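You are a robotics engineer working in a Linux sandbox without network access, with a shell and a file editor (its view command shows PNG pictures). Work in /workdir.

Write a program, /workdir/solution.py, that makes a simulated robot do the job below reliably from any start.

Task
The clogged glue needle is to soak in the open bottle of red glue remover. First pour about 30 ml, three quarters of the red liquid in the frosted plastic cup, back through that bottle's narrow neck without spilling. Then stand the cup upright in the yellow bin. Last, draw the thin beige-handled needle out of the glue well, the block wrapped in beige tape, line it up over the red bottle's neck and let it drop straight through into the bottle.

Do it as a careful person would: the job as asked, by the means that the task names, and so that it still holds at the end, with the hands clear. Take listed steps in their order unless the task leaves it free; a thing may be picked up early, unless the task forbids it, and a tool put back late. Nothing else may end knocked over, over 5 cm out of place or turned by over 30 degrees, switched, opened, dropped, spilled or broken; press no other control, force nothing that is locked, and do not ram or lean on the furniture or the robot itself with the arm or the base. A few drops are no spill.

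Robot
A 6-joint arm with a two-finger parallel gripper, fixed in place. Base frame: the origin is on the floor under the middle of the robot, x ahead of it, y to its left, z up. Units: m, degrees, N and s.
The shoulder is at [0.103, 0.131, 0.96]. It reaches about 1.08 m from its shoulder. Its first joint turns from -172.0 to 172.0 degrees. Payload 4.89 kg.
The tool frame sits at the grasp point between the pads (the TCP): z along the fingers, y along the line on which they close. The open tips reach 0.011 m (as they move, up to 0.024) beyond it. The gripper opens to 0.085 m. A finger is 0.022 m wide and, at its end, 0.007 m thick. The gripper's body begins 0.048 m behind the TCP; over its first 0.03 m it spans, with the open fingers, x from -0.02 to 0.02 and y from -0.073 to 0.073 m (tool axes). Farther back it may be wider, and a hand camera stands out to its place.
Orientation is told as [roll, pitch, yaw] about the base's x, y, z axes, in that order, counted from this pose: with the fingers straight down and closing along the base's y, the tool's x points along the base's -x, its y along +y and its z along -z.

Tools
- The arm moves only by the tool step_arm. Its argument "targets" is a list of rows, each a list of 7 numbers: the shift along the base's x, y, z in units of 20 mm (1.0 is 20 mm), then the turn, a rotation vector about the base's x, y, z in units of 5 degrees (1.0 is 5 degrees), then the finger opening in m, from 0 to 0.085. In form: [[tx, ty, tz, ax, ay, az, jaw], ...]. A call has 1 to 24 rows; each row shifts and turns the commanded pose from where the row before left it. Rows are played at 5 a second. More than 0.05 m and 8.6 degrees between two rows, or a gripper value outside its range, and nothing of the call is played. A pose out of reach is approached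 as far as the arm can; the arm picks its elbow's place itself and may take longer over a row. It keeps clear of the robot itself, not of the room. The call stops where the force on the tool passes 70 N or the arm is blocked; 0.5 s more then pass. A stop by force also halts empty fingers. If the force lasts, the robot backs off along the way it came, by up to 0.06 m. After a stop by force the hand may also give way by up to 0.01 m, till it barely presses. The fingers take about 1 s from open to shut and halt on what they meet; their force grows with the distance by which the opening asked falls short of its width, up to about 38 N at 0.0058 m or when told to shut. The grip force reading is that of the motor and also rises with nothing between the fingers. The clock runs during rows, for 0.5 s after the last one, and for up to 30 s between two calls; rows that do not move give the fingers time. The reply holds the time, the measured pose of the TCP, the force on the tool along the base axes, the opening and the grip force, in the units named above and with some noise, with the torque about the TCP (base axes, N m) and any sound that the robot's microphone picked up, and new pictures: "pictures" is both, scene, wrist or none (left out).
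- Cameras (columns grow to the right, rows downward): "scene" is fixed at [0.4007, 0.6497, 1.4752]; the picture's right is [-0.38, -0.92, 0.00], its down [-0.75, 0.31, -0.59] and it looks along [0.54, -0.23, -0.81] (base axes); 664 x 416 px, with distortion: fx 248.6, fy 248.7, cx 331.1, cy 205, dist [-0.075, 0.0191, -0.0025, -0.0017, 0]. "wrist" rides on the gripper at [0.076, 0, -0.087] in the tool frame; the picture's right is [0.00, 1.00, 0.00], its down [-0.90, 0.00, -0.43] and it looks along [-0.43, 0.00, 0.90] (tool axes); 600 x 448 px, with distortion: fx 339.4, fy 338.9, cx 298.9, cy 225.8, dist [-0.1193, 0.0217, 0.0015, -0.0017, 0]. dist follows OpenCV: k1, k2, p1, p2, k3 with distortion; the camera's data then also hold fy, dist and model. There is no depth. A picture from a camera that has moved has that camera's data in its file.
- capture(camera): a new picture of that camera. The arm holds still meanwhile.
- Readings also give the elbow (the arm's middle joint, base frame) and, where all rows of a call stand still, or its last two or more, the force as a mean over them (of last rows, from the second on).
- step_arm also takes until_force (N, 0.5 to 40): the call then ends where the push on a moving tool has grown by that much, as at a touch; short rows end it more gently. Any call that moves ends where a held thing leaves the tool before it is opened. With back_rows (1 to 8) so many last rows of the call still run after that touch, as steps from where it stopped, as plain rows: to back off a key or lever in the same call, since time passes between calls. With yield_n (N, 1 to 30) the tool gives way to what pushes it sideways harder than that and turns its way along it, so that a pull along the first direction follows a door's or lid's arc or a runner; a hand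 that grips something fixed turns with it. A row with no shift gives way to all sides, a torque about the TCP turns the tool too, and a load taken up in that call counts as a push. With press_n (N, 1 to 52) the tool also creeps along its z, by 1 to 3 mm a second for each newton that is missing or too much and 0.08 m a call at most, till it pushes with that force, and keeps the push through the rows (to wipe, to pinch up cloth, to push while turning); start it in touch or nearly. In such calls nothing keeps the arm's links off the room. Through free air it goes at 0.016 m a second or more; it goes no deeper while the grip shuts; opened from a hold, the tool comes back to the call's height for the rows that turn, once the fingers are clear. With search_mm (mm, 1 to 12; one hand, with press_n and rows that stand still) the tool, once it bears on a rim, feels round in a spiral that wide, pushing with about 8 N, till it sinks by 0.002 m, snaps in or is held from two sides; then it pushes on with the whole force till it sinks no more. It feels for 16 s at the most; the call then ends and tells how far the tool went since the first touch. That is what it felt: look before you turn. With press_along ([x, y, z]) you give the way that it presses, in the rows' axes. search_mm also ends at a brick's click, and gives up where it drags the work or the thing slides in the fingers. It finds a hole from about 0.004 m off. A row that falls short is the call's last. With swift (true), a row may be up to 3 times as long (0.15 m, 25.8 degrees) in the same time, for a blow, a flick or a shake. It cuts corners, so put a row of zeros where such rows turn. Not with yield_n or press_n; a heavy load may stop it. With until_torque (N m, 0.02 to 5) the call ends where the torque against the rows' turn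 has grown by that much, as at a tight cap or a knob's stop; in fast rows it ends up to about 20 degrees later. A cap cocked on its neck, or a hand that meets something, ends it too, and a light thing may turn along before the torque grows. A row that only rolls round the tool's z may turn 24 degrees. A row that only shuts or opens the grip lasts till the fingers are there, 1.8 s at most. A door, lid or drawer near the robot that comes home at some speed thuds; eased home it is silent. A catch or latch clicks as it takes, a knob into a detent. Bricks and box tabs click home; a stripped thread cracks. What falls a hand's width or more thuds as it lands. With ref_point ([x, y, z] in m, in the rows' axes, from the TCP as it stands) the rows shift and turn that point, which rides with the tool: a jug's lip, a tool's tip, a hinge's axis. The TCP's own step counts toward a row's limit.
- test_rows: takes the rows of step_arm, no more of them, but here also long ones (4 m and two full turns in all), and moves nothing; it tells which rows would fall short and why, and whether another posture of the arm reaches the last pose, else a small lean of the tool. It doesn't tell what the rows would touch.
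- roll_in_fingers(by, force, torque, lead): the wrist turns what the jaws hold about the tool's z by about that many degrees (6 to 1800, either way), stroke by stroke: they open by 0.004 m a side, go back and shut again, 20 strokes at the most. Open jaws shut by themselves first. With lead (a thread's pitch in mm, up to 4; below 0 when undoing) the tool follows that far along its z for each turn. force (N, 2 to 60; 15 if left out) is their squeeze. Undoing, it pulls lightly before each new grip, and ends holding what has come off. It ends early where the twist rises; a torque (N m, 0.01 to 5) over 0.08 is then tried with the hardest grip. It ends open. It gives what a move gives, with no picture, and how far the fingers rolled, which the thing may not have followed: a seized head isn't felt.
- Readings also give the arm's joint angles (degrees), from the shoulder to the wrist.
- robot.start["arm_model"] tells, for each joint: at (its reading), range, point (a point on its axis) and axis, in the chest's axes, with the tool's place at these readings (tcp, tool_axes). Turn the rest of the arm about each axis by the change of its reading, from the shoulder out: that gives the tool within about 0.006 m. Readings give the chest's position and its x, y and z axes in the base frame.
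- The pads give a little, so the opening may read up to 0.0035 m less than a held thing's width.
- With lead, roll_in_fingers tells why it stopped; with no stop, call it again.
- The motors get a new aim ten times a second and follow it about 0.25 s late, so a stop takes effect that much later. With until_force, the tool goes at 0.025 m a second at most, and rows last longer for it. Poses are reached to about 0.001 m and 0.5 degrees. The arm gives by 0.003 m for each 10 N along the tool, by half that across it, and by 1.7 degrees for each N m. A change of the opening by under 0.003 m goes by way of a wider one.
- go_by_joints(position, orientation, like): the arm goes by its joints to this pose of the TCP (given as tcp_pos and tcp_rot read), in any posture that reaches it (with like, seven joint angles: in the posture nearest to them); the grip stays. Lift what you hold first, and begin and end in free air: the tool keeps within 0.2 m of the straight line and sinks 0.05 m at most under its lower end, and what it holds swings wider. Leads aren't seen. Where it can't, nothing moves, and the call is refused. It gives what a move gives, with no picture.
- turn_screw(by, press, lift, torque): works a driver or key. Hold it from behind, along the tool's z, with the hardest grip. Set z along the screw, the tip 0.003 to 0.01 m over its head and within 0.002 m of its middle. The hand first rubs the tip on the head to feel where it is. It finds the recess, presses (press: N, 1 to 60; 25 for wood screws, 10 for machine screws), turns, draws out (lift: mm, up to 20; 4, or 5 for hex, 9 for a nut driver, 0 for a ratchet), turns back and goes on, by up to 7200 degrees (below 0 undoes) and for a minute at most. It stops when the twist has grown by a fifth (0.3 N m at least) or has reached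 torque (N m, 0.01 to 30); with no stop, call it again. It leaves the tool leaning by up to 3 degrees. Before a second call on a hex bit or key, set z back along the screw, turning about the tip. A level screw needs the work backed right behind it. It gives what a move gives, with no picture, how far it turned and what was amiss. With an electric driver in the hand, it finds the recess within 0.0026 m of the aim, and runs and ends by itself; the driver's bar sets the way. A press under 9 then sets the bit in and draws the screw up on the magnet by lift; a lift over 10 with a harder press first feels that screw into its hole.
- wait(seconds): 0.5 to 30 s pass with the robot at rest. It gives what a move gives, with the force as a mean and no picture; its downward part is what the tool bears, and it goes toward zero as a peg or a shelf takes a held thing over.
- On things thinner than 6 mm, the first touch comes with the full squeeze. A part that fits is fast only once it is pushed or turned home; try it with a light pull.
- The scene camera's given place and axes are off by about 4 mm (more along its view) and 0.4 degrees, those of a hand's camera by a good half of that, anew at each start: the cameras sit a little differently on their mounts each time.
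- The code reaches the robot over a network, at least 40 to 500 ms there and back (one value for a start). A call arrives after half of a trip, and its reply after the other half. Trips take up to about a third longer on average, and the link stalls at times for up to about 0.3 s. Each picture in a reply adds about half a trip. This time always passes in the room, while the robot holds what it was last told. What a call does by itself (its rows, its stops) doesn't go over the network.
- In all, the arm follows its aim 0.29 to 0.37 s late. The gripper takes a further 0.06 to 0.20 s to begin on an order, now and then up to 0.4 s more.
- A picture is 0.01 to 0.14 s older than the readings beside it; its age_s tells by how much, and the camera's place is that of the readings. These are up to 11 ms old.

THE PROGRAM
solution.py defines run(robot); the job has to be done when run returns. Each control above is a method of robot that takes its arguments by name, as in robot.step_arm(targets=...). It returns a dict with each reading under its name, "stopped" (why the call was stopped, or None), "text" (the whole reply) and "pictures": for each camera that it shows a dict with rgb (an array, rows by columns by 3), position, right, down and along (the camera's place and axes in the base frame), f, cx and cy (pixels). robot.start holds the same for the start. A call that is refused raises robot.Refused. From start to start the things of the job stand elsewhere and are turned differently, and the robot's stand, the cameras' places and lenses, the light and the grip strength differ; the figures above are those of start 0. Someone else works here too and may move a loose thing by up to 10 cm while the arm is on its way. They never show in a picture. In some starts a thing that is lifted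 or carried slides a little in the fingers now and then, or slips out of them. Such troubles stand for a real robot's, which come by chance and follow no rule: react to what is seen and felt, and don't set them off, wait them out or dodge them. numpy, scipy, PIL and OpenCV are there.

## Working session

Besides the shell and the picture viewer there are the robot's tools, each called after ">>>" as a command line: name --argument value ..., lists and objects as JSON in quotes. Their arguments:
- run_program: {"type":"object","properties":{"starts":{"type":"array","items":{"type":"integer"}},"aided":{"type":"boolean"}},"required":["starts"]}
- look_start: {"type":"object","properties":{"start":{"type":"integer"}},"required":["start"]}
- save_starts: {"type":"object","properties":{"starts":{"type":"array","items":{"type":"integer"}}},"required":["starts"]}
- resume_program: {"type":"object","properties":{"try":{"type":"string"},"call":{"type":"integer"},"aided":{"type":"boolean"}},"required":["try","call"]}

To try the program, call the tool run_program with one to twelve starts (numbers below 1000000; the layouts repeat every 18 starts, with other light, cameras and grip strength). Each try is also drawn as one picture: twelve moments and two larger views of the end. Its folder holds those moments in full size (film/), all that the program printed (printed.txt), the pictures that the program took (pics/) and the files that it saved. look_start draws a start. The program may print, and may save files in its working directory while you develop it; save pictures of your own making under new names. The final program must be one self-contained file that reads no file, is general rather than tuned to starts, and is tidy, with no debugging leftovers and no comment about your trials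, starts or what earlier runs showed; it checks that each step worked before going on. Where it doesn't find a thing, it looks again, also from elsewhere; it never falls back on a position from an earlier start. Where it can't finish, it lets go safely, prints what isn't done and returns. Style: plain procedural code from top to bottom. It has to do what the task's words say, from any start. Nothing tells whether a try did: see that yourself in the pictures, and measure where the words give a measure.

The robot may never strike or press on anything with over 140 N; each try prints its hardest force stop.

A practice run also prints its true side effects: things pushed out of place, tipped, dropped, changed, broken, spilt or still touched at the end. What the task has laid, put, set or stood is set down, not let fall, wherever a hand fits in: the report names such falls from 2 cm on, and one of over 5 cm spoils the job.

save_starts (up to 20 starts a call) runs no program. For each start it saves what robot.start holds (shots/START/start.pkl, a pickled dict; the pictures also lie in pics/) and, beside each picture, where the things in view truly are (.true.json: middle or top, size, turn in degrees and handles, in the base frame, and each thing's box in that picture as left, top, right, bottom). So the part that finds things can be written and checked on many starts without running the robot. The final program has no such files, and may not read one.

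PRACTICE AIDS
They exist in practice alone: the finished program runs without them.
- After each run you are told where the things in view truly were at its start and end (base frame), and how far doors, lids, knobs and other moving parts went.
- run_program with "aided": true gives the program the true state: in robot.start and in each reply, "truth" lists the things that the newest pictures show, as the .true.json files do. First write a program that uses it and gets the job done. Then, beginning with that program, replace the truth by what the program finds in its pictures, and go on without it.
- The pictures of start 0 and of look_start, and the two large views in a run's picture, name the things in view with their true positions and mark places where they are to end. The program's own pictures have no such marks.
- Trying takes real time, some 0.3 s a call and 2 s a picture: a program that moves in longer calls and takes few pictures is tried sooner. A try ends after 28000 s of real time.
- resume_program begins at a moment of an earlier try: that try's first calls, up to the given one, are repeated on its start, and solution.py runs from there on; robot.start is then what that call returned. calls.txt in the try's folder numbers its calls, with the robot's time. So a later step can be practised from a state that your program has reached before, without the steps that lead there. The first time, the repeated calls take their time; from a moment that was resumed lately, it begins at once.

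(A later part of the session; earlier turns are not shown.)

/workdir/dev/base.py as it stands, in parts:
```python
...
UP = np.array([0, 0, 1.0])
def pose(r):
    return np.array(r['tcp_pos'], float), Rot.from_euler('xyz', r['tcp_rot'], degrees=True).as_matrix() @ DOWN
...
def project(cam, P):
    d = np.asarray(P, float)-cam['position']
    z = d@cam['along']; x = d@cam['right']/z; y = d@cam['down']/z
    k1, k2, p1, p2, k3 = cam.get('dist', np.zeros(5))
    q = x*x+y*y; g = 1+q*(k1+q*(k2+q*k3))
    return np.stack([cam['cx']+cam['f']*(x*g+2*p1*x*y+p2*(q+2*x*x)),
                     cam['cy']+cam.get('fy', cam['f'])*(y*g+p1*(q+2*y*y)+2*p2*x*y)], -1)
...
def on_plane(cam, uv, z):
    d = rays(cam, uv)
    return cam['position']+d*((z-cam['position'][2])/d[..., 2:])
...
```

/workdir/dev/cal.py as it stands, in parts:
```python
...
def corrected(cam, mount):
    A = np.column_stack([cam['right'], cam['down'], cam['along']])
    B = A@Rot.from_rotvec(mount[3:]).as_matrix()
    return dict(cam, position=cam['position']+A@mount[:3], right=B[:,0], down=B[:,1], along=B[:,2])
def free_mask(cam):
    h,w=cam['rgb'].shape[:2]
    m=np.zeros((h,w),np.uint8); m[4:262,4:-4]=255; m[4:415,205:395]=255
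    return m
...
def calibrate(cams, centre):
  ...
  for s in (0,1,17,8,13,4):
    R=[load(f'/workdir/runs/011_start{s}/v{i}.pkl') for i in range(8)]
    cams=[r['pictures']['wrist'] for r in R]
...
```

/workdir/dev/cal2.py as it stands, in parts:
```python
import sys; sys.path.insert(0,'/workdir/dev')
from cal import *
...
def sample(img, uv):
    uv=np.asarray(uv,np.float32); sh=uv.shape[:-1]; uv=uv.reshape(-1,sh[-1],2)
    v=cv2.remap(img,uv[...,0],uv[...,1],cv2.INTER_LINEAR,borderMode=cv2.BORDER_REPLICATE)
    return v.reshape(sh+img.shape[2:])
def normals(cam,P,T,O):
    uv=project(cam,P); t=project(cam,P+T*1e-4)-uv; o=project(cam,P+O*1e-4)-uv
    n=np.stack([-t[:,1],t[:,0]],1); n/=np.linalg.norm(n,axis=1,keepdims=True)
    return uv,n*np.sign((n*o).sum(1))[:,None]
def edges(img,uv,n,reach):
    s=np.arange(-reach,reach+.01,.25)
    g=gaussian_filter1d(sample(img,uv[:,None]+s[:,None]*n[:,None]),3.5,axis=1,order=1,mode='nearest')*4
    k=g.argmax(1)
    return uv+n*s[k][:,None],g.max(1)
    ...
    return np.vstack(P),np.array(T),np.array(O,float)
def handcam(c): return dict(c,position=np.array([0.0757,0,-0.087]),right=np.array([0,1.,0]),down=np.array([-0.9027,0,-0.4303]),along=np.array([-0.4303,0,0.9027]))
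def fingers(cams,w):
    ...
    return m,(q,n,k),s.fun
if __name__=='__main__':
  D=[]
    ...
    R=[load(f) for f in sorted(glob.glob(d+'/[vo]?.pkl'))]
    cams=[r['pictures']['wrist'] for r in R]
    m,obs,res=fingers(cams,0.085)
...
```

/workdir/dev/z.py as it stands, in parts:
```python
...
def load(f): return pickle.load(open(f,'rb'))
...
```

View /workdir/pics/m.png

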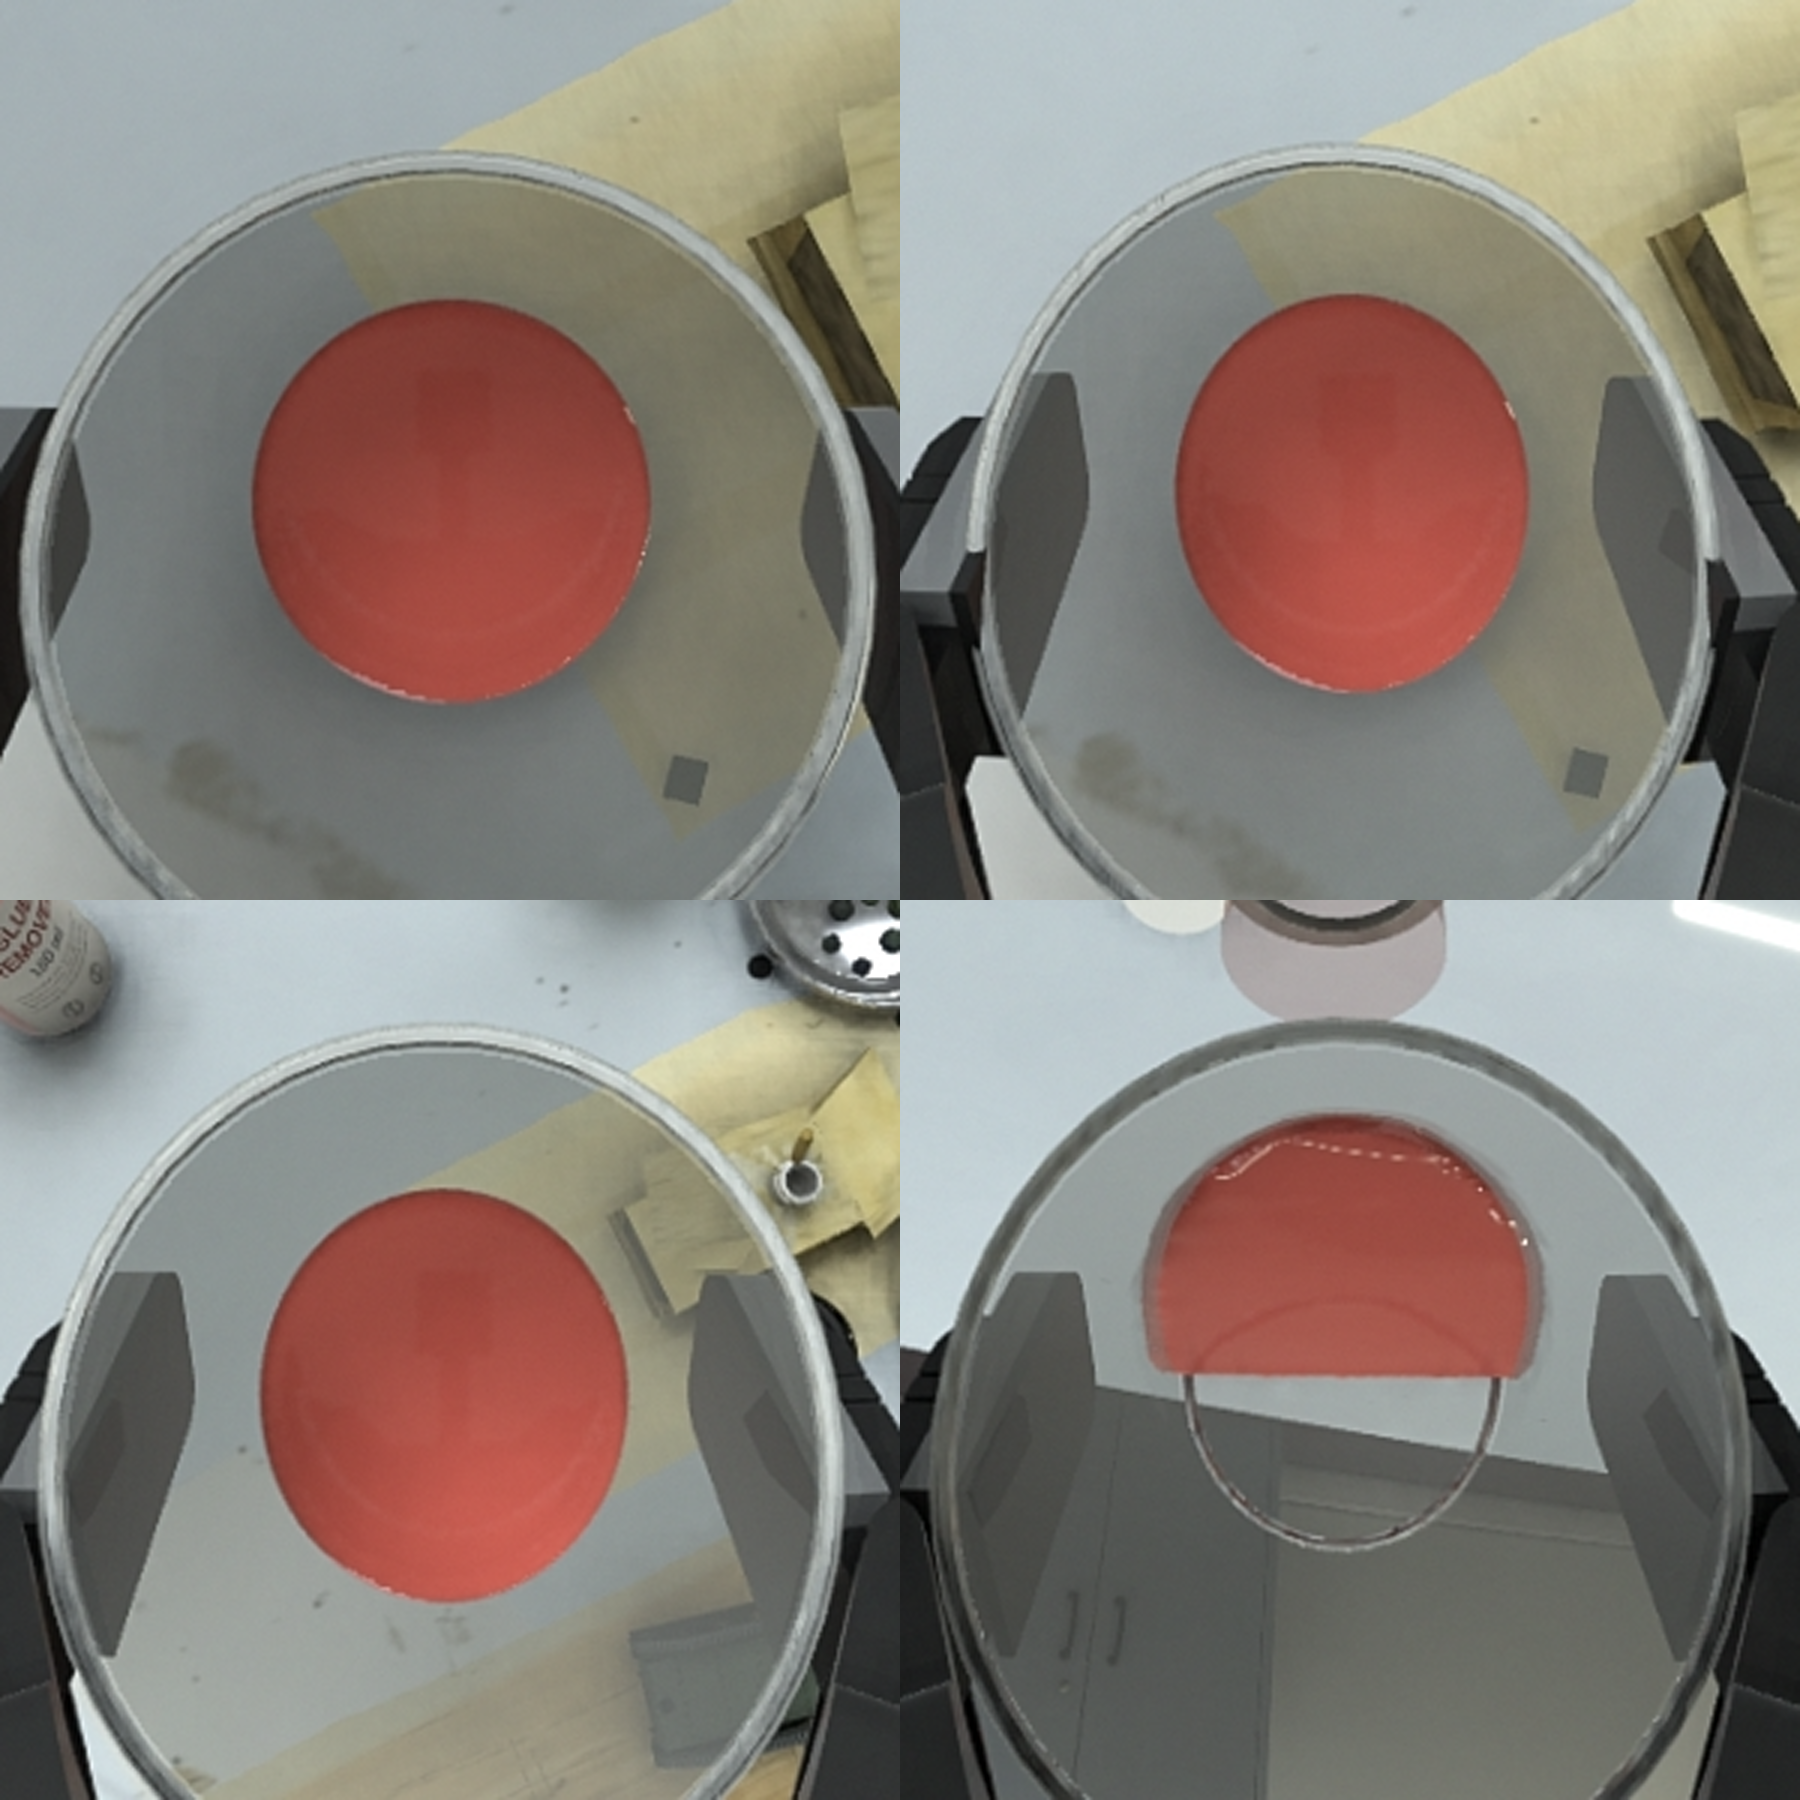

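```bash
cd /workdir; cat > dev/geo.py <<'E'
import sys; sys.path.insert(0,'/workdir/dev')
from cal2 import *
def ring(c,r,n=72,a0=0,a1=2*np.pi):
    a=np.linspace(a0,a1,n,endpoint=False); O=np.column_stack([np.cos(a),np.sin(a),0*a])
    return c+r*O,np.cross(UP,O),O
def redness(rgb):
    f=rgb.astype(np.float32); return (f[...,0]-f[...,1])/(f[...,0]+f[...,1]+10)
def fromtcp(r):
    p,R=pose(r); h=handcam(r['pictures']['wrist'])
    return dict(h,position=p+R@h['position'],right=R@h['right'],down=R@h['down'],along=R@h['along'])
if __name__=='__main__':
  for s in (0,1,17,8,13,4):
    R=[load(f'/workdir/runs/011_start{s}/v{i}.pkl') for i in range(8)]
    for cams in ([r['pictures']['wrist'] for r in R],[fromtcp(r) for r in R]):
        m,n,e=calibrate(cams,np.array([0.52,0.48])); print(s,(m[:3]*1000).round(2),np.degrees(m[3:]).round(2),n,round(e,3))
    print(np.array([r['pictures']['wrist']['position']-fromtcp(r)['position'] for r in R]).T.round(5)*1000)
  F=[f'003_start0/{n}' for n in 'over cup cup2 nd nd3'.split()]+['005_start0/pre','005_start0/at']+[f'011_start0/v{i}' for i in (0,1,5,6,7)]
  R=[load(f'/workdir/runs/{f}.pkl') for f in F]
  for cams in ([r['pictures']['wrist'] for r in R],[fromtcp(r) for r in R]):
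    x=np.r_[0.001,-0.001,0.004,0,0,0,0.497,0.601,0.835,0.0352,0.765,0.031]
    for reach in (5,3,2):
        obs=[]
        for c0 in cams:
            c=corrected(c0,x[:6])
            for k,img,th in((0,c['rgb'].mean(-1).astype(np.float32),5),(1,-redness(c['rgb'])*200,8)):
                uv,n=normals(c,*ring(np.r_[x[6:8],x[8+2*k]],x[9+2*k])); q,st=edges(img,uv,n,reach)
                ok=(st>th)&(sample(free_mask(c),uv)>250)
                if k: ok&=np.linalg.norm(on_plane(c,uv,0.835)[:,:2]-x[6:8],axis=1)<0.033
                obs.append((c0,k,q,n,ok))
        def f(x,L=False):
            r=[((project(corrected(c0,x[:6]),ring(np.r_[x[6:8],x[8+2*k]],x[9+2*k])[0])-q)*n).sum(1)[ok] for c0,k,q,n,ok in obs]
            return r if L else np.concatenate(r)
        s=least_squares(f,x,loss='soft_l1',f_scale=0.3,x_scale=0.001); x=s.x
    print(x[:3]*1000,np.degrees(x[3:6]),x[6:]*1000,[(len(r),round(float(np.median(abs(r))),2)) for r in f(x,True) if len(r)])
E
python3 dev/geo.py
```

```text
0 [ 1.56 -1.27  6.32] [-0.13 -0.04  0.15] 826 0.19
0 [ 1.53 -1.07  6.05] [-0.13 -0.05  0.21] 837 0.138
[[-0.46 -0.09 -0.08 -0.1  -0.13 -0.29 -0.46 -0.18]
 [-0.55 -0.38 -0.45 -0.52 -0.23 -0.61 -0.63 -0.49]
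 [-0.14 -0.09  0.03  0.04 -0.1  -0.27 -0.03 -0.18]]
1 [ 1.53  0.38 -6.34] [0.27 0.15 0.07] 841 0.175
1 [ 2.08  0.27 -5.24] [0.27 0.07 0.28] 825 0.169
[[-0.01  0.43 -0.2   0.12 -0.12 -0.01 -0.11 -0.14]
 [-0.64 -0.79 -0.74 -0.73 -0.59 -0.69 -0.43 -0.58]
 [-0.1  -0.18 -0.03  0.01 -0.26 -0.04 -0.03  0.1 ]]
17 [0.84 2.87 1.24] [-0.09  0.18  0.11] 789 0.219
17 [0.78 2.43 0.2 ] [-0.18  0.18 -0.03] 770 0.184
[[ 0.44  0.53  0.71  0.42  0.56  0.43  0.39  0.32]
 [ 0.31  0.19  0.37  0.52  0.21  0.38  0.31  0.31]
 [ 0.07 -0.   -0.03 -0.14 -0.3  -0.02 -0.39 -0.08]]
8 [ 1.95 -0.83  4.05] [-0.06  0.08  0.21] 857 0.145
8 [ 1.84 -0.76  3.96] [0.01 0.11 0.18] 864 0.201
[[ 0.52  0.52  0.53  0.58  0.46  0.62  0.5   0.71]
 [ 0.1   0.01 -0.04 -0.14 -0.06 -0.03  0.16  0.15]
 [-0.06 -0.19 -0.07 -0.26 -0.13 -0.02  0.01 -0.08]]
13 [ 1.65 -1.49 -0.04] [-0.14 -0.13  0.25] 838 0.182
13 [ 0.99 -1.53  1.59] [-0.16 -0.02  0.09] 846 0.202
[[-0.27 -0.24 -0.08 -0.17 -0.03 -0.06 -0.35 -0.36]
 [ 0.61  0.56  0.34  0.41  0.32  0.29  0.66  0.47]
 [ 0.07 -0.3  -0.17  0.14 -0.2  -0.32 -0.06 -0.28]]
4 [1.71 2.32 2.36] [ 0.   -0.17  0.42] 771 0.157
4 [1.35 1.48 4.37] [-0.12 -0.1   0.31] 786 0.216
[[-0.69 -0.64 -0.36 -0.58 -0.34 -0.4  -0.41 -0.23]
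 [ 0.53  0.56  0.4   0.41  0.64  0.15  0.46  0.58]
 [-0.13 -0.2   0.17  0.46 -0.14 -0.22  0.14 -0.3 ]]
[ 0.7552 -1.2325  5.9649] [-0.0974  0.0588 -0.0826] [496.885  600.555  835.57    35.4219 766.8255  30.2125] [(72, 0.24), (51, 0.25), (72, 0.23), (46, 0.24), (72, 0.24), (23, 0.28), (12, 0.02), (39, 0.27), (72, 0.25), (72, 0.23), (23, 0.49), (72, 0.24), (33, 0.29), (28, 0.27), (20, 0.45), (5, 0.23), (72, 0.25), (28, 0.01), (72, 0.25), (29, 0.26)]
[ 0.6158 -1.2309  5.5792] [-0.0984  0.0966 -0.0549] [497.0637 600.6422 835.6525  35.4439 766.2277  30.3617] [(72, 0.3), (51, 0.23), (72, 0.24), (46, 0.23), (72, 0.27), (23, 1.18), (11, 0.02), (39, 0.21), (72, 0.25), (72, 0.26), (23, 0.01), (72, 0.24), (33, 0.23), (28, 0.03), (20, 0.41), (5, 0.23), (72, 0.23), (28, 0.01), (72, 0.29), (29, 0.25)]
```

```bash
cd /workdir; ls; ls dev runs; cat dev/base.py
```

```text
dev
pics
runs
shots
solution.py
start0
survey.py
dev:
base.py
cal.py
cal2.py
e1.py
e2.py
e3.py
e4.py
e5.py
geo.py
mos.py
queue.txt
show.py
z.py

runs:
002_start1
003_start0
004_start1
004_start10
004_start12
004_start13
004_start17
004_start5
004_start7
004_start9
005_start0
006_start0
007_start0
008_start0
009_start0
010_start0
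010_start1
010_start17
011_start0
011_start1
011_start13
011_start17
011_start4
011_start8
import pickle, time, os
import numpy as np, cv2
from scipy.spatial.transform import Rotation as Rot
np.set_printoptions(precision=4, suppress=True, linewidth=200)
DOWN = np.diag([-1.0, 1.0, -1.0])
UP = np.array([0, 0, 1.0])
def pose(r):
    return np.array(r['tcp_pos'], float), Rot.from_euler('xyz', r['tcp_rot'], degrees=True).as_matrix() @ DOWN
def tool(az, pitch):
    """fingers point along azimuth az, pitch degrees below level; camera on the upper/far side"""
    a, p = np.radians(az), np.radians(pitch)
    h = np.array([np.cos(a), np.sin(a), 0])
    z = h*np.cos(p) - UP*np.sin(p)
    x = h*np.sin(p) + UP*np.cos(p)
    return np.column_stack([x, np.cross(z, x), z])
def go(robot, r, p, R, jaw, step=0.04, turn=8.0, pics=None, rest=1, **kw):
    p0, R0 = pose(r)
    if R is None: R = R0
    d = np.asarray(p)-p0
    w = Rot.from_matrix(R@R0.T).as_rotvec(degrees=True)
    n = max(1, int(np.ceil(max(np.linalg.norm(d)/step, np.linalg.norm(w)/turn))))
    rows = [[*(d/n/0.02), *(w/n/5), jaw]]*n + [[0]*6+[jaw]]*rest
    rows = [[float(v) for v in x] for x in rows]
    while rows:
        k = dict(kw)
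        if len(rows) <= 24 and pics: k['pictures'] = pics
        r = robot.step_arm(targets=rows[:24], **k)
        rows = rows[24:]
        if r['stopped']:
            print('STOP', r['stopped']); break
    return r
def keep(name, r):
    pickle.dump(r, open(name+'.pkl', 'wb'))
def things(r):
    t = r.get('truth')
    return {x['name']: x for x in t} if isinstance(t, list) else t
def look_pose(target, az, elev, dist, flip=False):
    """camera looks along azimuth az, elev degrees below level, from dist"""
    R = tool(az, elev-25.5)
    if flip: R = tool(az+180, 180-elev-25.5)
    along = R@np.array([-0.43, 0, 0.903])
    return np.asarray(target)-along*dist-R@np.array([0.076, 0, -0.087]), R
def project(cam, P):
    d = np.asarray(P, float)-cam['position']
    z = d@cam['along']; x = d@cam['right']/z; y = d@cam['down']/z
    k1, k2, p1, p2, k3 = cam.get('dist', np.zeros(5))
    q = x*x+y*y; g = 1+q*(k1+q*(k2+q*k3))
    return np.stack([cam['cx']+cam['f']*(x*g+2*p1*x*y+p2*(q+2*x*x)),
                     cam['cy']+cam.get('fy', cam['f'])*(y*g+p1*(q+2*y*y)+2*p2*x*y)], -1)
def rays(cam, uv):
    uv = np.asarray(uv, float)
    K = np.array([[cam['f'], 0, cam['cx']], [0, cam.get('fy', cam['f']), cam['cy']], [0, 0, 1]])
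    n = cv2.undistortPointsIter(uv.reshape(-1, 1, 2), K, np.asarray(cam.get('dist', np.zeros(5)), float), None, None, (1, 20, 0)).reshape(uv.shape)
    d = n[..., :1]*cam['right']+n[..., 1:]*cam['down']+cam['along']
    return d/np.linalg.norm(d, axis=-1, keepdims=True)
def on_plane(cam, uv, z):
    d = rays(cam, uv)
    return cam['position']+d*((z-cam['position'][2])/d[..., 2:])
def circle(c, r, axis=UP, n=90):
    a = np.linspace(0, 2*np.pi, n, endpoint=False)
    u = np.cross(axis, [0.3, 1, 0.01]); u /= np.linalg.norm(u); v = np.cross(axis, u)
    return np.asarray(c)+r*(np.cos(a)[:, None]*u+np.sin(a)[:, None]*v)
def ik(p, R):
    W = p-0.242*R[:, 2]-np.array([0.06, 0, 0.96])
    q1 = np.arctan2(W[1], W[0])-np.arcsin(0.134/np.hypot(W[0], W[1]))
    n = np.array([-np.sin(q1), np.cos(q1), 0]); h = np.array([np.cos(q1), np.sin(q1), 0])
    a5 = np.cross(n, R[:, 2]); a5 /= np.linalg.norm(a5)
    V = W+0.1*a5
    u, v = V@h, V[2]; D = np.hypot(u, v)
    c = (D*D-0.425**2-0.392**2)/(2*0.425*0.392)
    q3 = np.arccos(np.clip(c, -1, 1))
    q2 = np.arctan2(u, v)-np.arctan2(0.392*np.sin(q3), 0.425+0.392*np.cos(q3))
    q4 = q2+q3+np.arctan2(-a5[2], -a5@h)
    q5 = np.arccos(n@R[:, 2])
    q6 = np.arctan2(np.cross(a5, R[:, 0])@R[:, 2], a5@R[:, 0])
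    return np.degrees([q1, q2, q3, q4, q5, q6]), D
S = {}
def play(poses, jaw=None, pics=None, rest=0, **kw):
    if jaw is not None: S['jaw'] = jaw
    rows = []
    for p, R in poses:
        d = np.round(p-S['p'], 4); w = np.round(Rot.from_matrix(R@S['R'].T).as_rotvec(degrees=True), 2)
        rows.append([*(d/0.02), *(w/5), S['jaw']])
        S['p'], S['R'] = S['p']+d, Rot.from_rotvec(w, degrees=True).as_matrix()@S['R']
    rows += [[0]*6+[S['jaw']]]*rest
    rows = [[float(v) for v in x] for x in rows]
    while rows:
        k = dict(kw)
        if len(rows) <= 24 and pics: k['pictures'] = pics
        r = S['robot'].step_arm(targets=rows[:24], **k)
        rows = rows[24:]
        if r['stopped']:
            print('STOP', r['stopped']); S['p'], S['R'] = pose(r); break
    return r
def mv(p, az=None, pitch=None, ref=np.zeros(3), step=0.03, turn=6.0, ease=True, **kw):
    az = S['az'] if az is None else az; pitch = S['pitch'] if pitch is None else pitch
    p0 = S['p']+S['R']@ref; p = np.asarray(p, float)
    n = max(1, int(np.ceil((1.6 if ease else 1)*max(np.linalg.norm(p-p0)/step, np.hypot(az-S['az'], pitch-S['pitch'])/turn))))
    L = []
    for i in range(1, n+1):
        t = (1-np.cos(np.pi*i/n))/2 if ease else i/n
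        R = tool(S['az']+t*(az-S['az']), S['pitch']+t*(pitch-S['pitch']))
        L.append((p0+t*(p-p0)-R@ref, R))
    S['az'], S['pitch'] = az, pitch
    return play(L, **kw)
def init(robot, jaw=0.085):
    S['robot'] = robot; S['p'], S['R'] = pose(robot.start); S['jaw'] = jaw
    y = S['R'][:, 1]; q1 = robot.start['joint angles'][0]
    az = np.degrees(np.arctan2(y[0], -y[1])); S['az'] = q1+(az-q1) % 360
    h = np.array([np.cos(np.radians(az)), np.sin(np.radians(az)), 0])
    S['pitch'] = np.degrees(np.arctan2(-S['R'][2, 2], S['R'][:, 2]@h))
def rep(name, r, *names):
    p, R = pose(r)
    print(name, 't', r['clock'], 'err', (p-S['p'])*1000, Rot.from_matrix(R@S['R'].T).as_rotvec(degrees=True).round(2), 'w', r['gripper_width'], r['gripper_force'], r.get('mean force'), {k: v for k, v in r.items() if 'sound' in k or 'hear' in k})
    for t in r.get('truth') or []:
        if any(n in t['name'] for n in names): print('     ', {k: v for k, v in t.items() if k not in ('box', 'size')})
    if r['pictures']: keep(name, r)
def nextparam():
    L=open('/workdir/dev/queue.txt').read().strip().split('\n')
    open('/workdir/dev/queue.txt','w').write('\n'.join(L[1:])+'\n')
    print('PARAM',L[0])
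    return eval(L[0])
```

```bash
cd /workdir; cat dev/e3.py; cat dev/e4.py; cat dev/e5.py; cat dev/z.py; cat dev/show.py; cat dev/mos.py
```

```text
def run(robot):
    init(robot)
    T=things(robot.start)
    cup=np.array(T['frosted plastic cup']['centre']); cup[2]=0.836
    bot=np.array(T['glue remover bottle']['centre']); bot[2]=0.883
    P=55; d=0.02
    g=cup-[0,0,d]; az=380
    R=tool(az,P)
    r=mv(g-0.1*R[:,2]+[0,0,0.08],az,P,turn=8,step=0.04)
    r=mv(g-0.08*R[:,2],pics='both',rest=2); rep('pre',r,'cup')
    r=mv(g,step=0.01,pics='both',rest=2); rep('at',r,'cup')
    for w in (0.076,0.072,0.068,0.064,0.06):
        r=play([],jaw=w,rest=4); rep('close%g'%w,r,'cup')
    r=play([],rest=1,pics='both'); rep('closed',r,'cup')
    r=mv(g+[0,0,0.02],step=0.005,pics='both',rest=2); rep('l1',r,'cup')
    r=mv(g+[0,0,0.17],step=0.02,pics='both',rest=2); rep('l2',r,'cup')
    h=np.array([np.cos(np.radians(az)),np.sin(np.radians(az)),0])
    lip=R.T@(h*0.036+UP*d)
    az2=250; st=np.array([0.42,0.52,1.0]); h2=np.array([np.cos(np.radians(az2)),np.sin(np.radians(az2)),0])
    r=mv(st,az2,P,turn=5,pics='both',rest=2); rep('l3',r,'cup')
    r=mv(st,az2,P+58,turn=4)
    r=mv(bot+[0,0,0.06]-0.002*h2,az2,P+58,ref=lip,turn=4,step=0.02,pics='both',rest=2); rep('l4',r,'cup')
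    r=mv(bot+[0,0,0.012]-0.002*h2,az2,P+62,ref=lip,turn=1,step=0.01,pics='both',rest=2); rep('l5',r,'cup')
    for t in range(64,82,2):
        r=mv(bot+[0,0,0.012]-0.002*h2,az2,P+t,ref=lip,turn=0.5,ease=False,pics='both'); rep('t%d'%t,r,'cup','remover')
    for i in range(3):
        r=play([],rest=5,pics='wrist'); rep('h%d'%i,r,'cup')
    r=mv(bot+[0,0,0.014]-0.002*h2,az2,P+60,ref=lip,turn=3,pics='both',rest=2); rep('b1',r,'cup')
    r=mv(bot+[0,0,0.06]-0.002*h2,az2,P+58,ref=lip,turn=3)
    mv(st,step=0.02); r=mv(st,az2,P,turn=4,step=0.02)
    r=mv(g+[0,0,0.17],az,P,turn=5,pics='both',rest=2); rep('b2',r,'cup')
    r=mv(g+[0,0,0.01],step=0.02)
    r=mv(g-[0,0,0.01],step=0.002,ease=False,until_force=3,pics='both'); rep('down',r,'cup'); print(r['text'])
    r=play([],jaw=0.085,rest=3)
    r=mv(g-0.08*R[:,2],pics='both',rest=2); rep('end',r,'cup')
def run(robot):
    init(robot,0.06)
    off,side,gap,rate=nextparam()
    bot=np.array([0.568,0.781,0.883]); P=57; az2=250
    h2=np.array([np.cos(np.radians(az2)),np.sin(np.radians(az2)),0]); y2=np.cross(UP,h2)
    lip=tool(0,55).T@np.array([0.035,0,0.028])
    tgt=bot+h2*off/1000+y2*side/1000+UP*gap/1000
    r=mv(tgt+UP*0.004,az2,P+66,ref=lip,turn=1,step=0.01,pics='wrist',rest=2); keep('a',r)
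    r=mv(tgt,az2,P+74,ref=lip,turn=rate/5,ease=False,pics='wrist'); keep('b',r)
    r=mv(tgt,az2,P+78,ref=lip,turn=rate/5,ease=False,pics='wrist'); keep('c',r)
    r=play([],rest=10,pics='wrist'); rep('d',r,'cup')
    r=mv(tgt+UP*0.006,az2,P+62,ref=lip,turn=3)
    r=mv(tgt+UP*0.05,pics='both'); keep('e',r)
def run(robot):
    init(robot)
    c=np.array([0.50,0.48,0.75])
    for i,(az,pi,d) in enumerate([(225,90,0.33),(225,120,0.3),(135,90,0.33),(135,115,0.30),(315,90,0.33),(315,70,0.3),(385,60,0.3),(385,85,0.33)]):
        R=tool(az,pi); p=c-R@np.array([-0.43,0,0.903])*d-R@np.array([0.076,0,-0.087])
        r=mv(p,az,pi,turn=8,pics='both' if i in (0,2) else 'wrist',rest=1); rep('v%d'%i,r)
    for w in (0.06,0.03,0.012,0.0):
        r=play([],jaw=w,rest=5,pics='both'); rep('w%g'%w,r)
import sys, cv2, numpy as np
sys.path.insert(0,'/workdir/dev')
from mos import mosaic
def crop(im,cx,cy,h,s):
    if isinstance(im,str): im=cv2.imread(im)
    return cv2.resize(cv2.getRectSubPix(im,(2*h,2*h),(cx-.5,cy-.5)),None,fx=s,fy=s,interpolation=cv2.INTER_CUBIC)
from base import *
def load(f): return pickle.load(open(f,'rb'))
def overlay(cam,curves,cx=None,cy=None,h=75,s=4,col=(0,255,0)):
    if cx is None:
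        cx,cy=np.round(project(cam,np.vstack(curves)).mean(0))
    im=crop(np.ascontiguousarray(cam['rgb'][...,::-1]),cx,cy,h,s)
    for c in curves:
        uv=(project(cam,c)-[cx-h,cy-h]+.5)*s-.5
        for u in uv.reshape(-1,2): cv2.circle(im,tuple(int(round(x)) for x in u),1,col,-1)
    return im
def triang(obs):
    A=np.zeros((3,3));b=np.zeros(3)
    for cam,uv in obs:
        d=rays(cam,uv);M=np.eye(3)-np.outer(d,d);A+=M;b+=M@cam['position']
    return np.linalg.solve(A,b)
import sys; sys.path.insert(0,'/workdir/dev')
from z import *
d=sys.argv[1]; ims=[]
for n in sys.argv[3:]:
    c='wrist'
    if n.endswith(':s'): n=n[:-2]; c='scene'
    im=np.ascontiguousarray(load(f'{d}/{n}.pkl')['pictures'][c]['rgb'][...,::-1])[:,:600].copy()
    cv2.putText(im,n,(5,20),0,0.7,(0,255,0),2); ims.append(im)
cv2.imwrite('/workdir/pics/m.png',mosaic(ims,int(sys.argv[2])))
import sys, cv2, numpy as np
def mosaic(ims, cols=3):
    h=max(i.shape[0] for i in ims); w=max(i.shape[1] for i in ims)
    ims=[cv2.copyMakeBorder(i,0,h-i.shape[0],0,w-i.shape[1],cv2.BORDER_CONSTANT) for i in ims]
    while len(ims)%cols: ims.append(np.zeros_like(ims[0]))
    return np.vstack([np.hstack(ims[i:i+cols]) for i in range(0,len(ims),cols)])
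if __name__=='__main__':
    cv2.imwrite(sys.argv[1], mosaic([cv2.imread(f) for f in sys.argv[3:]], int(sys.argv[2])))
```

```bash
cd /workdir; cat dev/cal.py dev/cal2.py dev/geo.py dev/e2.py
```

```text
import sys; sys.path.insert(0,'/workdir/dev')
from z import *
from scipy.optimize import least_squares
TABLE=0.75
def corrected(cam, mount):
    A = np.column_stack([cam['right'], cam['down'], cam['along']])
    B = A@Rot.from_rotvec(mount[3:]).as_matrix()
    return dict(cam, position=cam['position']+A@mount[:3], right=B[:,0], down=B[:,1], along=B[:,2])
def free_mask(cam):
    h,w=cam['rgb'].shape[:2]
    m=np.zeros((h,w),np.uint8); m[4:262,4:-4]=255; m[4:415,205:395]=255
    return m
def plan_view(cam, centre, half, res, z, img):
    g=np.arange(-half,half,res)
    P=np.stack([*np.meshgrid(centre[0]+g,centre[1]+g),np.full((len(g),len(g)),z)],-1)
    uv=project(cam,P).astype(np.float32)
    d=P-cam['position']
    uv[d@cam['along']<0.55*np.linalg.norm(d,axis=-1)]=-9
    return cv2.remap(img,uv[...,0],uv[...,1],cv2.INTER_LINEAR)
def tracks(cams, centre):
    half,res,z=0.25,0.0008,TABLE+0.004
    ims=[];ms=[]
    for c in cams:
        g=plan_view(c,centre,half,res,z,cv2.cvtColor(c['rgb'],cv2.COLOR_RGB2GRAY).astype(np.float32))
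        g=cv2.GaussianBlur(g,(0,0),1.0); g=g-cv2.GaussianBlur(g,(0,0),5)
        g=g/np.sqrt(cv2.GaussianBlur(g*g,(0,0),8)+36)
        ims.append(np.clip(128+45*g,0,255).astype(np.uint8))
        ms.append(cv2.erode(plan_view(c,centre,half,res,z,free_mask(c)),np.ones((25,25)))>250)
    out=[]
    for i in range(len(cams)):
        for j in range(i):
            a=cv2.goodFeaturesToTrack(ims[i],200,0.08,8,mask=(ms[i]&ms[j]).astype(np.uint8),blockSize=7)
            if a is None: continue
            b,ok,err=cv2.calcOpticalFlowPyrLK(ims[i],ims[j],a,None,winSize=(15,15),maxLevel=2)
            a2,ok2,_=cv2.calcOpticalFlowPyrLK(ims[j],ims[i],b,None,winSize=(15,15),maxLevel=2)
            k=(ok&ok2)[:,0].astype(bool)&(np.linalg.norm(a-a2,axis=-1)[:,0]<0.3)&(err[:,0]<13)
            if k.sum()<5: continue
            w=lambda q:np.column_stack([centre[:2]-half+q[k,0]*res,np.full(k.sum(),z)])
            d=[]
            for c,q in((cams[i],a),(cams[j],b)):
                v=w(q)-c['position']; v/=np.linalg.norm(v,axis=1,keepdims=True)
                d.append(v@np.column_stack([c['right'],c['down'],c['along']]))
            out.append((i,j,*d))
    return out
def calibrate(cams, centre):
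    T=tracks(cams,centre)
    def res(m):
        C=[corrected(c,m) for c in cams]; A=[np.array([c['right'],c['down'],c['along']]) for c in C]
        r=[]
        for i,j,a,b in T:
            n=np.cross(a@A[i],b@A[j]); n/=np.linalg.norm(n,axis=1,keepdims=True)
            r.append(n@(C[i]['position']-C[j]['position'])/0.0003)
        return np.concatenate(r+[m[:3]/0.003,m[3:]/0.005])
    m=least_squares(res,np.zeros(6),loss='soft_l1',x_scale=0.002).x
    s=least_squares(res,m,loss='cauchy',x_scale=0.002)
    return s.x,len(s.fun)-6,np.median(abs(s.fun))*0.3
if __name__=='__main__':
  for s in (0,1,17,8,13,4):
    R=[load(f'/workdir/runs/011_start{s}/v{i}.pkl') for i in range(8)]
    cams=[r['pictures']['wrist'] for r in R]
    for sub in (range(8),(0,1,4,6),(1,2,5,7),(0,3,6)):
        t=time.time(); m,n,e=calibrate([cams[i] for i in sub],np.array([0.52,0.48]))
        print(s,list(sub),(m[:3]*1000).round(2),np.degrees(m[3:]).round(2),n,round(e,3),round(time.time()-t,1))
    print(np.array([pose(r)[1].T@(c['position']-pose(r)[0]) for r,c in zip(R,cams)]).T*1000)
import sys; sys.path.insert(0,'/workdir/dev')
from cal import *
from scipy.ndimage import gaussian_filter1d
import glob
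def sample(img, uv):
    uv=np.asarray(uv,np.float32); sh=uv.shape[:-1]; uv=uv.reshape(-1,sh[-1],2)
    v=cv2.remap(img,uv[...,0],uv[...,1],cv2.INTER_LINEAR,borderMode=cv2.BORDER_REPLICATE)
    return v.reshape(sh+img.shape[2:])
def normals(cam,P,T,O):
    uv=project(cam,P); t=project(cam,P+T*1e-4)-uv; o=project(cam,P+O*1e-4)-uv
    n=np.stack([-t[:,1],t[:,0]],1); n/=np.linalg.norm(n,axis=1,keepdims=True)
    return uv,n*np.sign((n*o).sum(1))[:,None]
def edges(img,uv,n,reach):
    s=np.arange(-reach,reach+.01,.25)
    g=gaussian_filter1d(sample(img,uv[:,None]+s[:,None]*n[:,None]),3.5,axis=1,order=1,mode='nearest')*4
    k=g.argmax(1)
    return uv+n*s[k][:,None],g.max(1)
def pads(w,zt=0.0065,xf=-0.011,xt=0.011,th=0.0075):
    P=[];T=[];O=[]
    for sg in(-1,1):
        y=sg*w/2
        for a,b,o,n in [((xf,y,zt-0.004),(xf,y,zt-0.03),(0,-sg,0),14),((0.007,y,zt),(-0.007,y,zt),(0,-sg,0),8),((xt,y+sg*.0015,zt),(xt,y+sg*.006,zt),(0,0,1),8),((xt,y+sg*th,zt-0.003),(xt,y+sg*th,zt-0.007),(0,sg,0),4)]:
            P.append(np.linspace(a,b,n)); d=np.subtract(b,a); T+=[d/np.linalg.norm(d)]*n; O+=[o]*n
    return np.vstack(P),np.array(T),np.array(O,float)
def handcam(c): return dict(c,position=np.array([0.0757,0,-0.087]),right=np.array([0,1.,0]),down=np.array([-0.9027,0,-0.4303]),along=np.array([-0.4303,0,0.9027]))
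def fingers(cams,w):
    img=np.max([c['rgb'] for c in cams],0).mean(-1).astype(np.float32)
    img=np.minimum(img,150)
    c0=handcam(cams[0]); m=np.zeros(6); P,T,O=pads(w)
    for reach in (14,6,3):
        uv,n=normals(corrected(c0,m),P,T,O); q,st=edges(img,uv,n,reach); k=st>10
        f=lambda t:((project(corrected(c0,np.r_[t,0,0,0]),P)-q)*n).sum(1)[k]
        s=least_squares(f,m[:3],loss='soft_l1',f_scale=0.5,x_scale=0.001); m[:3]=s.x
    return m,(q,n,k),s.fun
if __name__=='__main__':
  D=[]
  for d in sorted(glob.glob('/workdir/runs/011_start*'))+sorted(glob.glob('/workdir/runs/004_start*')):
    R=[load(f) for f in sorted(glob.glob(d+'/[vo]?.pkl'))]
    cams=[r['pictures']['wrist'] for r in R]
    m,obs,res=fingers(cams,0.085)
    print(d[-12:],(m[:3]*1000).round(2),len(res),res.std().round(2), end=' ')
    if '011' in d:
        b,_,_=calibrate(cams,np.array([0.52,0.48])); eq=b[:3]+np.cross(b[3:],[0,0.026,0.113]); print((eq*1000).round(2),((m[:3]-eq)*1000).round(2),end='')
    print(); D.append(m[:3])
  print(np.mean(D,0),np.std(D,0)); print(res.round(1))
import sys; sys.path.insert(0,'/workdir/dev')
from cal2 import *
def ring(c,r,n=72,a0=0,a1=2*np.pi):
    a=np.linspace(a0,a1,n,endpoint=False); O=np.column_stack([np.cos(a),np.sin(a),0*a])
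    return c+r*O,np.cross(UP,O),O
def redness(rgb):
    f=rgb.astype(np.float32); return (f[...,0]-f[...,1])/(f[...,0]+f[...,1]+10)
def fromtcp(r):
    p,R=pose(r); h=handcam(r['pictures']['wrist'])
    return dict(h,position=p+R@h['position'],right=R@h['right'],down=R@h['down'],along=R@h['along'])
if __name__=='__main__':
  for s in (0,1,17,8,13,4):
    R=[load(f'/workdir/runs/011_start{s}/v{i}.pkl') for i in range(8)]
    for cams in ([r['pictures']['wrist'] for r in R],[fromtcp(r) for r in R]):
        m,n,e=calibrate(cams,np.array([0.52,0.48])); print(s,(m[:3]*1000).round(2),np.degrees(m[3:]).round(2),n,round(e,3))
    print(np.array([r['pictures']['wrist']['position']-fromtcp(r)['position'] for r in R]).T.round(5)*1000)
  F=[f'003_start0/{n}' for n in 'over cup cup2 nd nd3'.split()]+['005_start0/pre','005_start0/at']+[f'011_start0/v{i}' for i in (0,1,5,6,7)]
  R=[load(f'/workdir/runs/{f}.pkl') for f in F]
  for cams in ([r['pictures']['wrist'] for r in R],[fromtcp(r) for r in R]):
    x=np.r_[0.001,-0.001,0.004,0,0,0,0.497,0.601,0.835,0.0352,0.765,0.031]
    for reach in (5,3,2):
        obs=[]
        for c0 in cams:
            c=corrected(c0,x[:6])
            for k,img,th in((0,c['rgb'].mean(-1).astype(np.float32),5),(1,-redness(c['rgb'])*200,8)):
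                uv,n=normals(c,*ring(np.r_[x[6:8],x[8+2*k]],x[9+2*k])); q,st=edges(img,uv,n,reach)
                ok=(st>th)&(sample(free_mask(c),uv)>250)
                if k: ok&=np.linalg.norm(on_plane(c,uv,0.835)[:,:2]-x[6:8],axis=1)<0.033
                obs.append((c0,k,q,n,ok))
        def f(x,L=False):
            r=[((project(corrected(c0,x[:6]),ring(np.r_[x[6:8],x[8+2*k]],x[9+2*k])[0])-q)*n).sum(1)[ok] for c0,k,q,n,ok in obs]
            return r if L else np.concatenate(r)
        s=least_squares(f,x,loss='soft_l1',f_scale=0.3,x_scale=0.001); x=s.x
    print(x[:3]*1000,np.degrees(x[3:6]),x[6:]*1000,[(len(r),round(float(np.median(abs(r))),2)) for r in f(x,True) if len(r)])
def run(robot):
    r = robot.start
    views=[('o1',[0.36,0.70,0.75],55,78,0.50,True),('o2',[0.55,0.55,0.75],45,80,0.48,True),('o3',[0.80,0.22,0.75],20,75,0.5,True)]
    for name,t,az,el,d,fl in views:
        p,R=look_pose(t,az,el,d,fl)
        r=go(robot,r,p,R,0.085,pics='wrist',rest=2)
        keep(name,r)
```

```bash
cd /workdir; python3 dev/show.py runs/003_start0 3 over cup cup2 bot bot2 nd nd2 nd3 bin; cat shots/0/pics/*scene*.true.json | head -c 3000; ls shots/0 shots/0/pics
```

```text
{"time_s": 0.0, "things": [{"name": "frosted plastic cup", "centre": [0.497, 0.601, 0.793], "size": [0.075, 0.073, 0.086], "yaw": -27.0, "tilt": 0, "foot_top_z": [0.75, 0.836], "box": [318, 307, 349, 341]}, {"name": "glue remover bottle", "centre": [0.568, 0.781, 0.816], "size": [0.047, 0.047, 0.133], "yaw": -6.0, "tilt": 0, "foot_top_z": [0.75, 0.883], "box": [242, 313, 270, 339]}, {"name": "reject bin", "top": [0.83, 0.198, 0.754], "size": [0.136, 0.221], "yaw": -26.0}]}shots/0:
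pics
start.pkl

shots/0/pics:
000_scene.json
000_scene.png
000_scene.true.json
000_wrist.json
000_wrist.png
000_wrist.true.json
```

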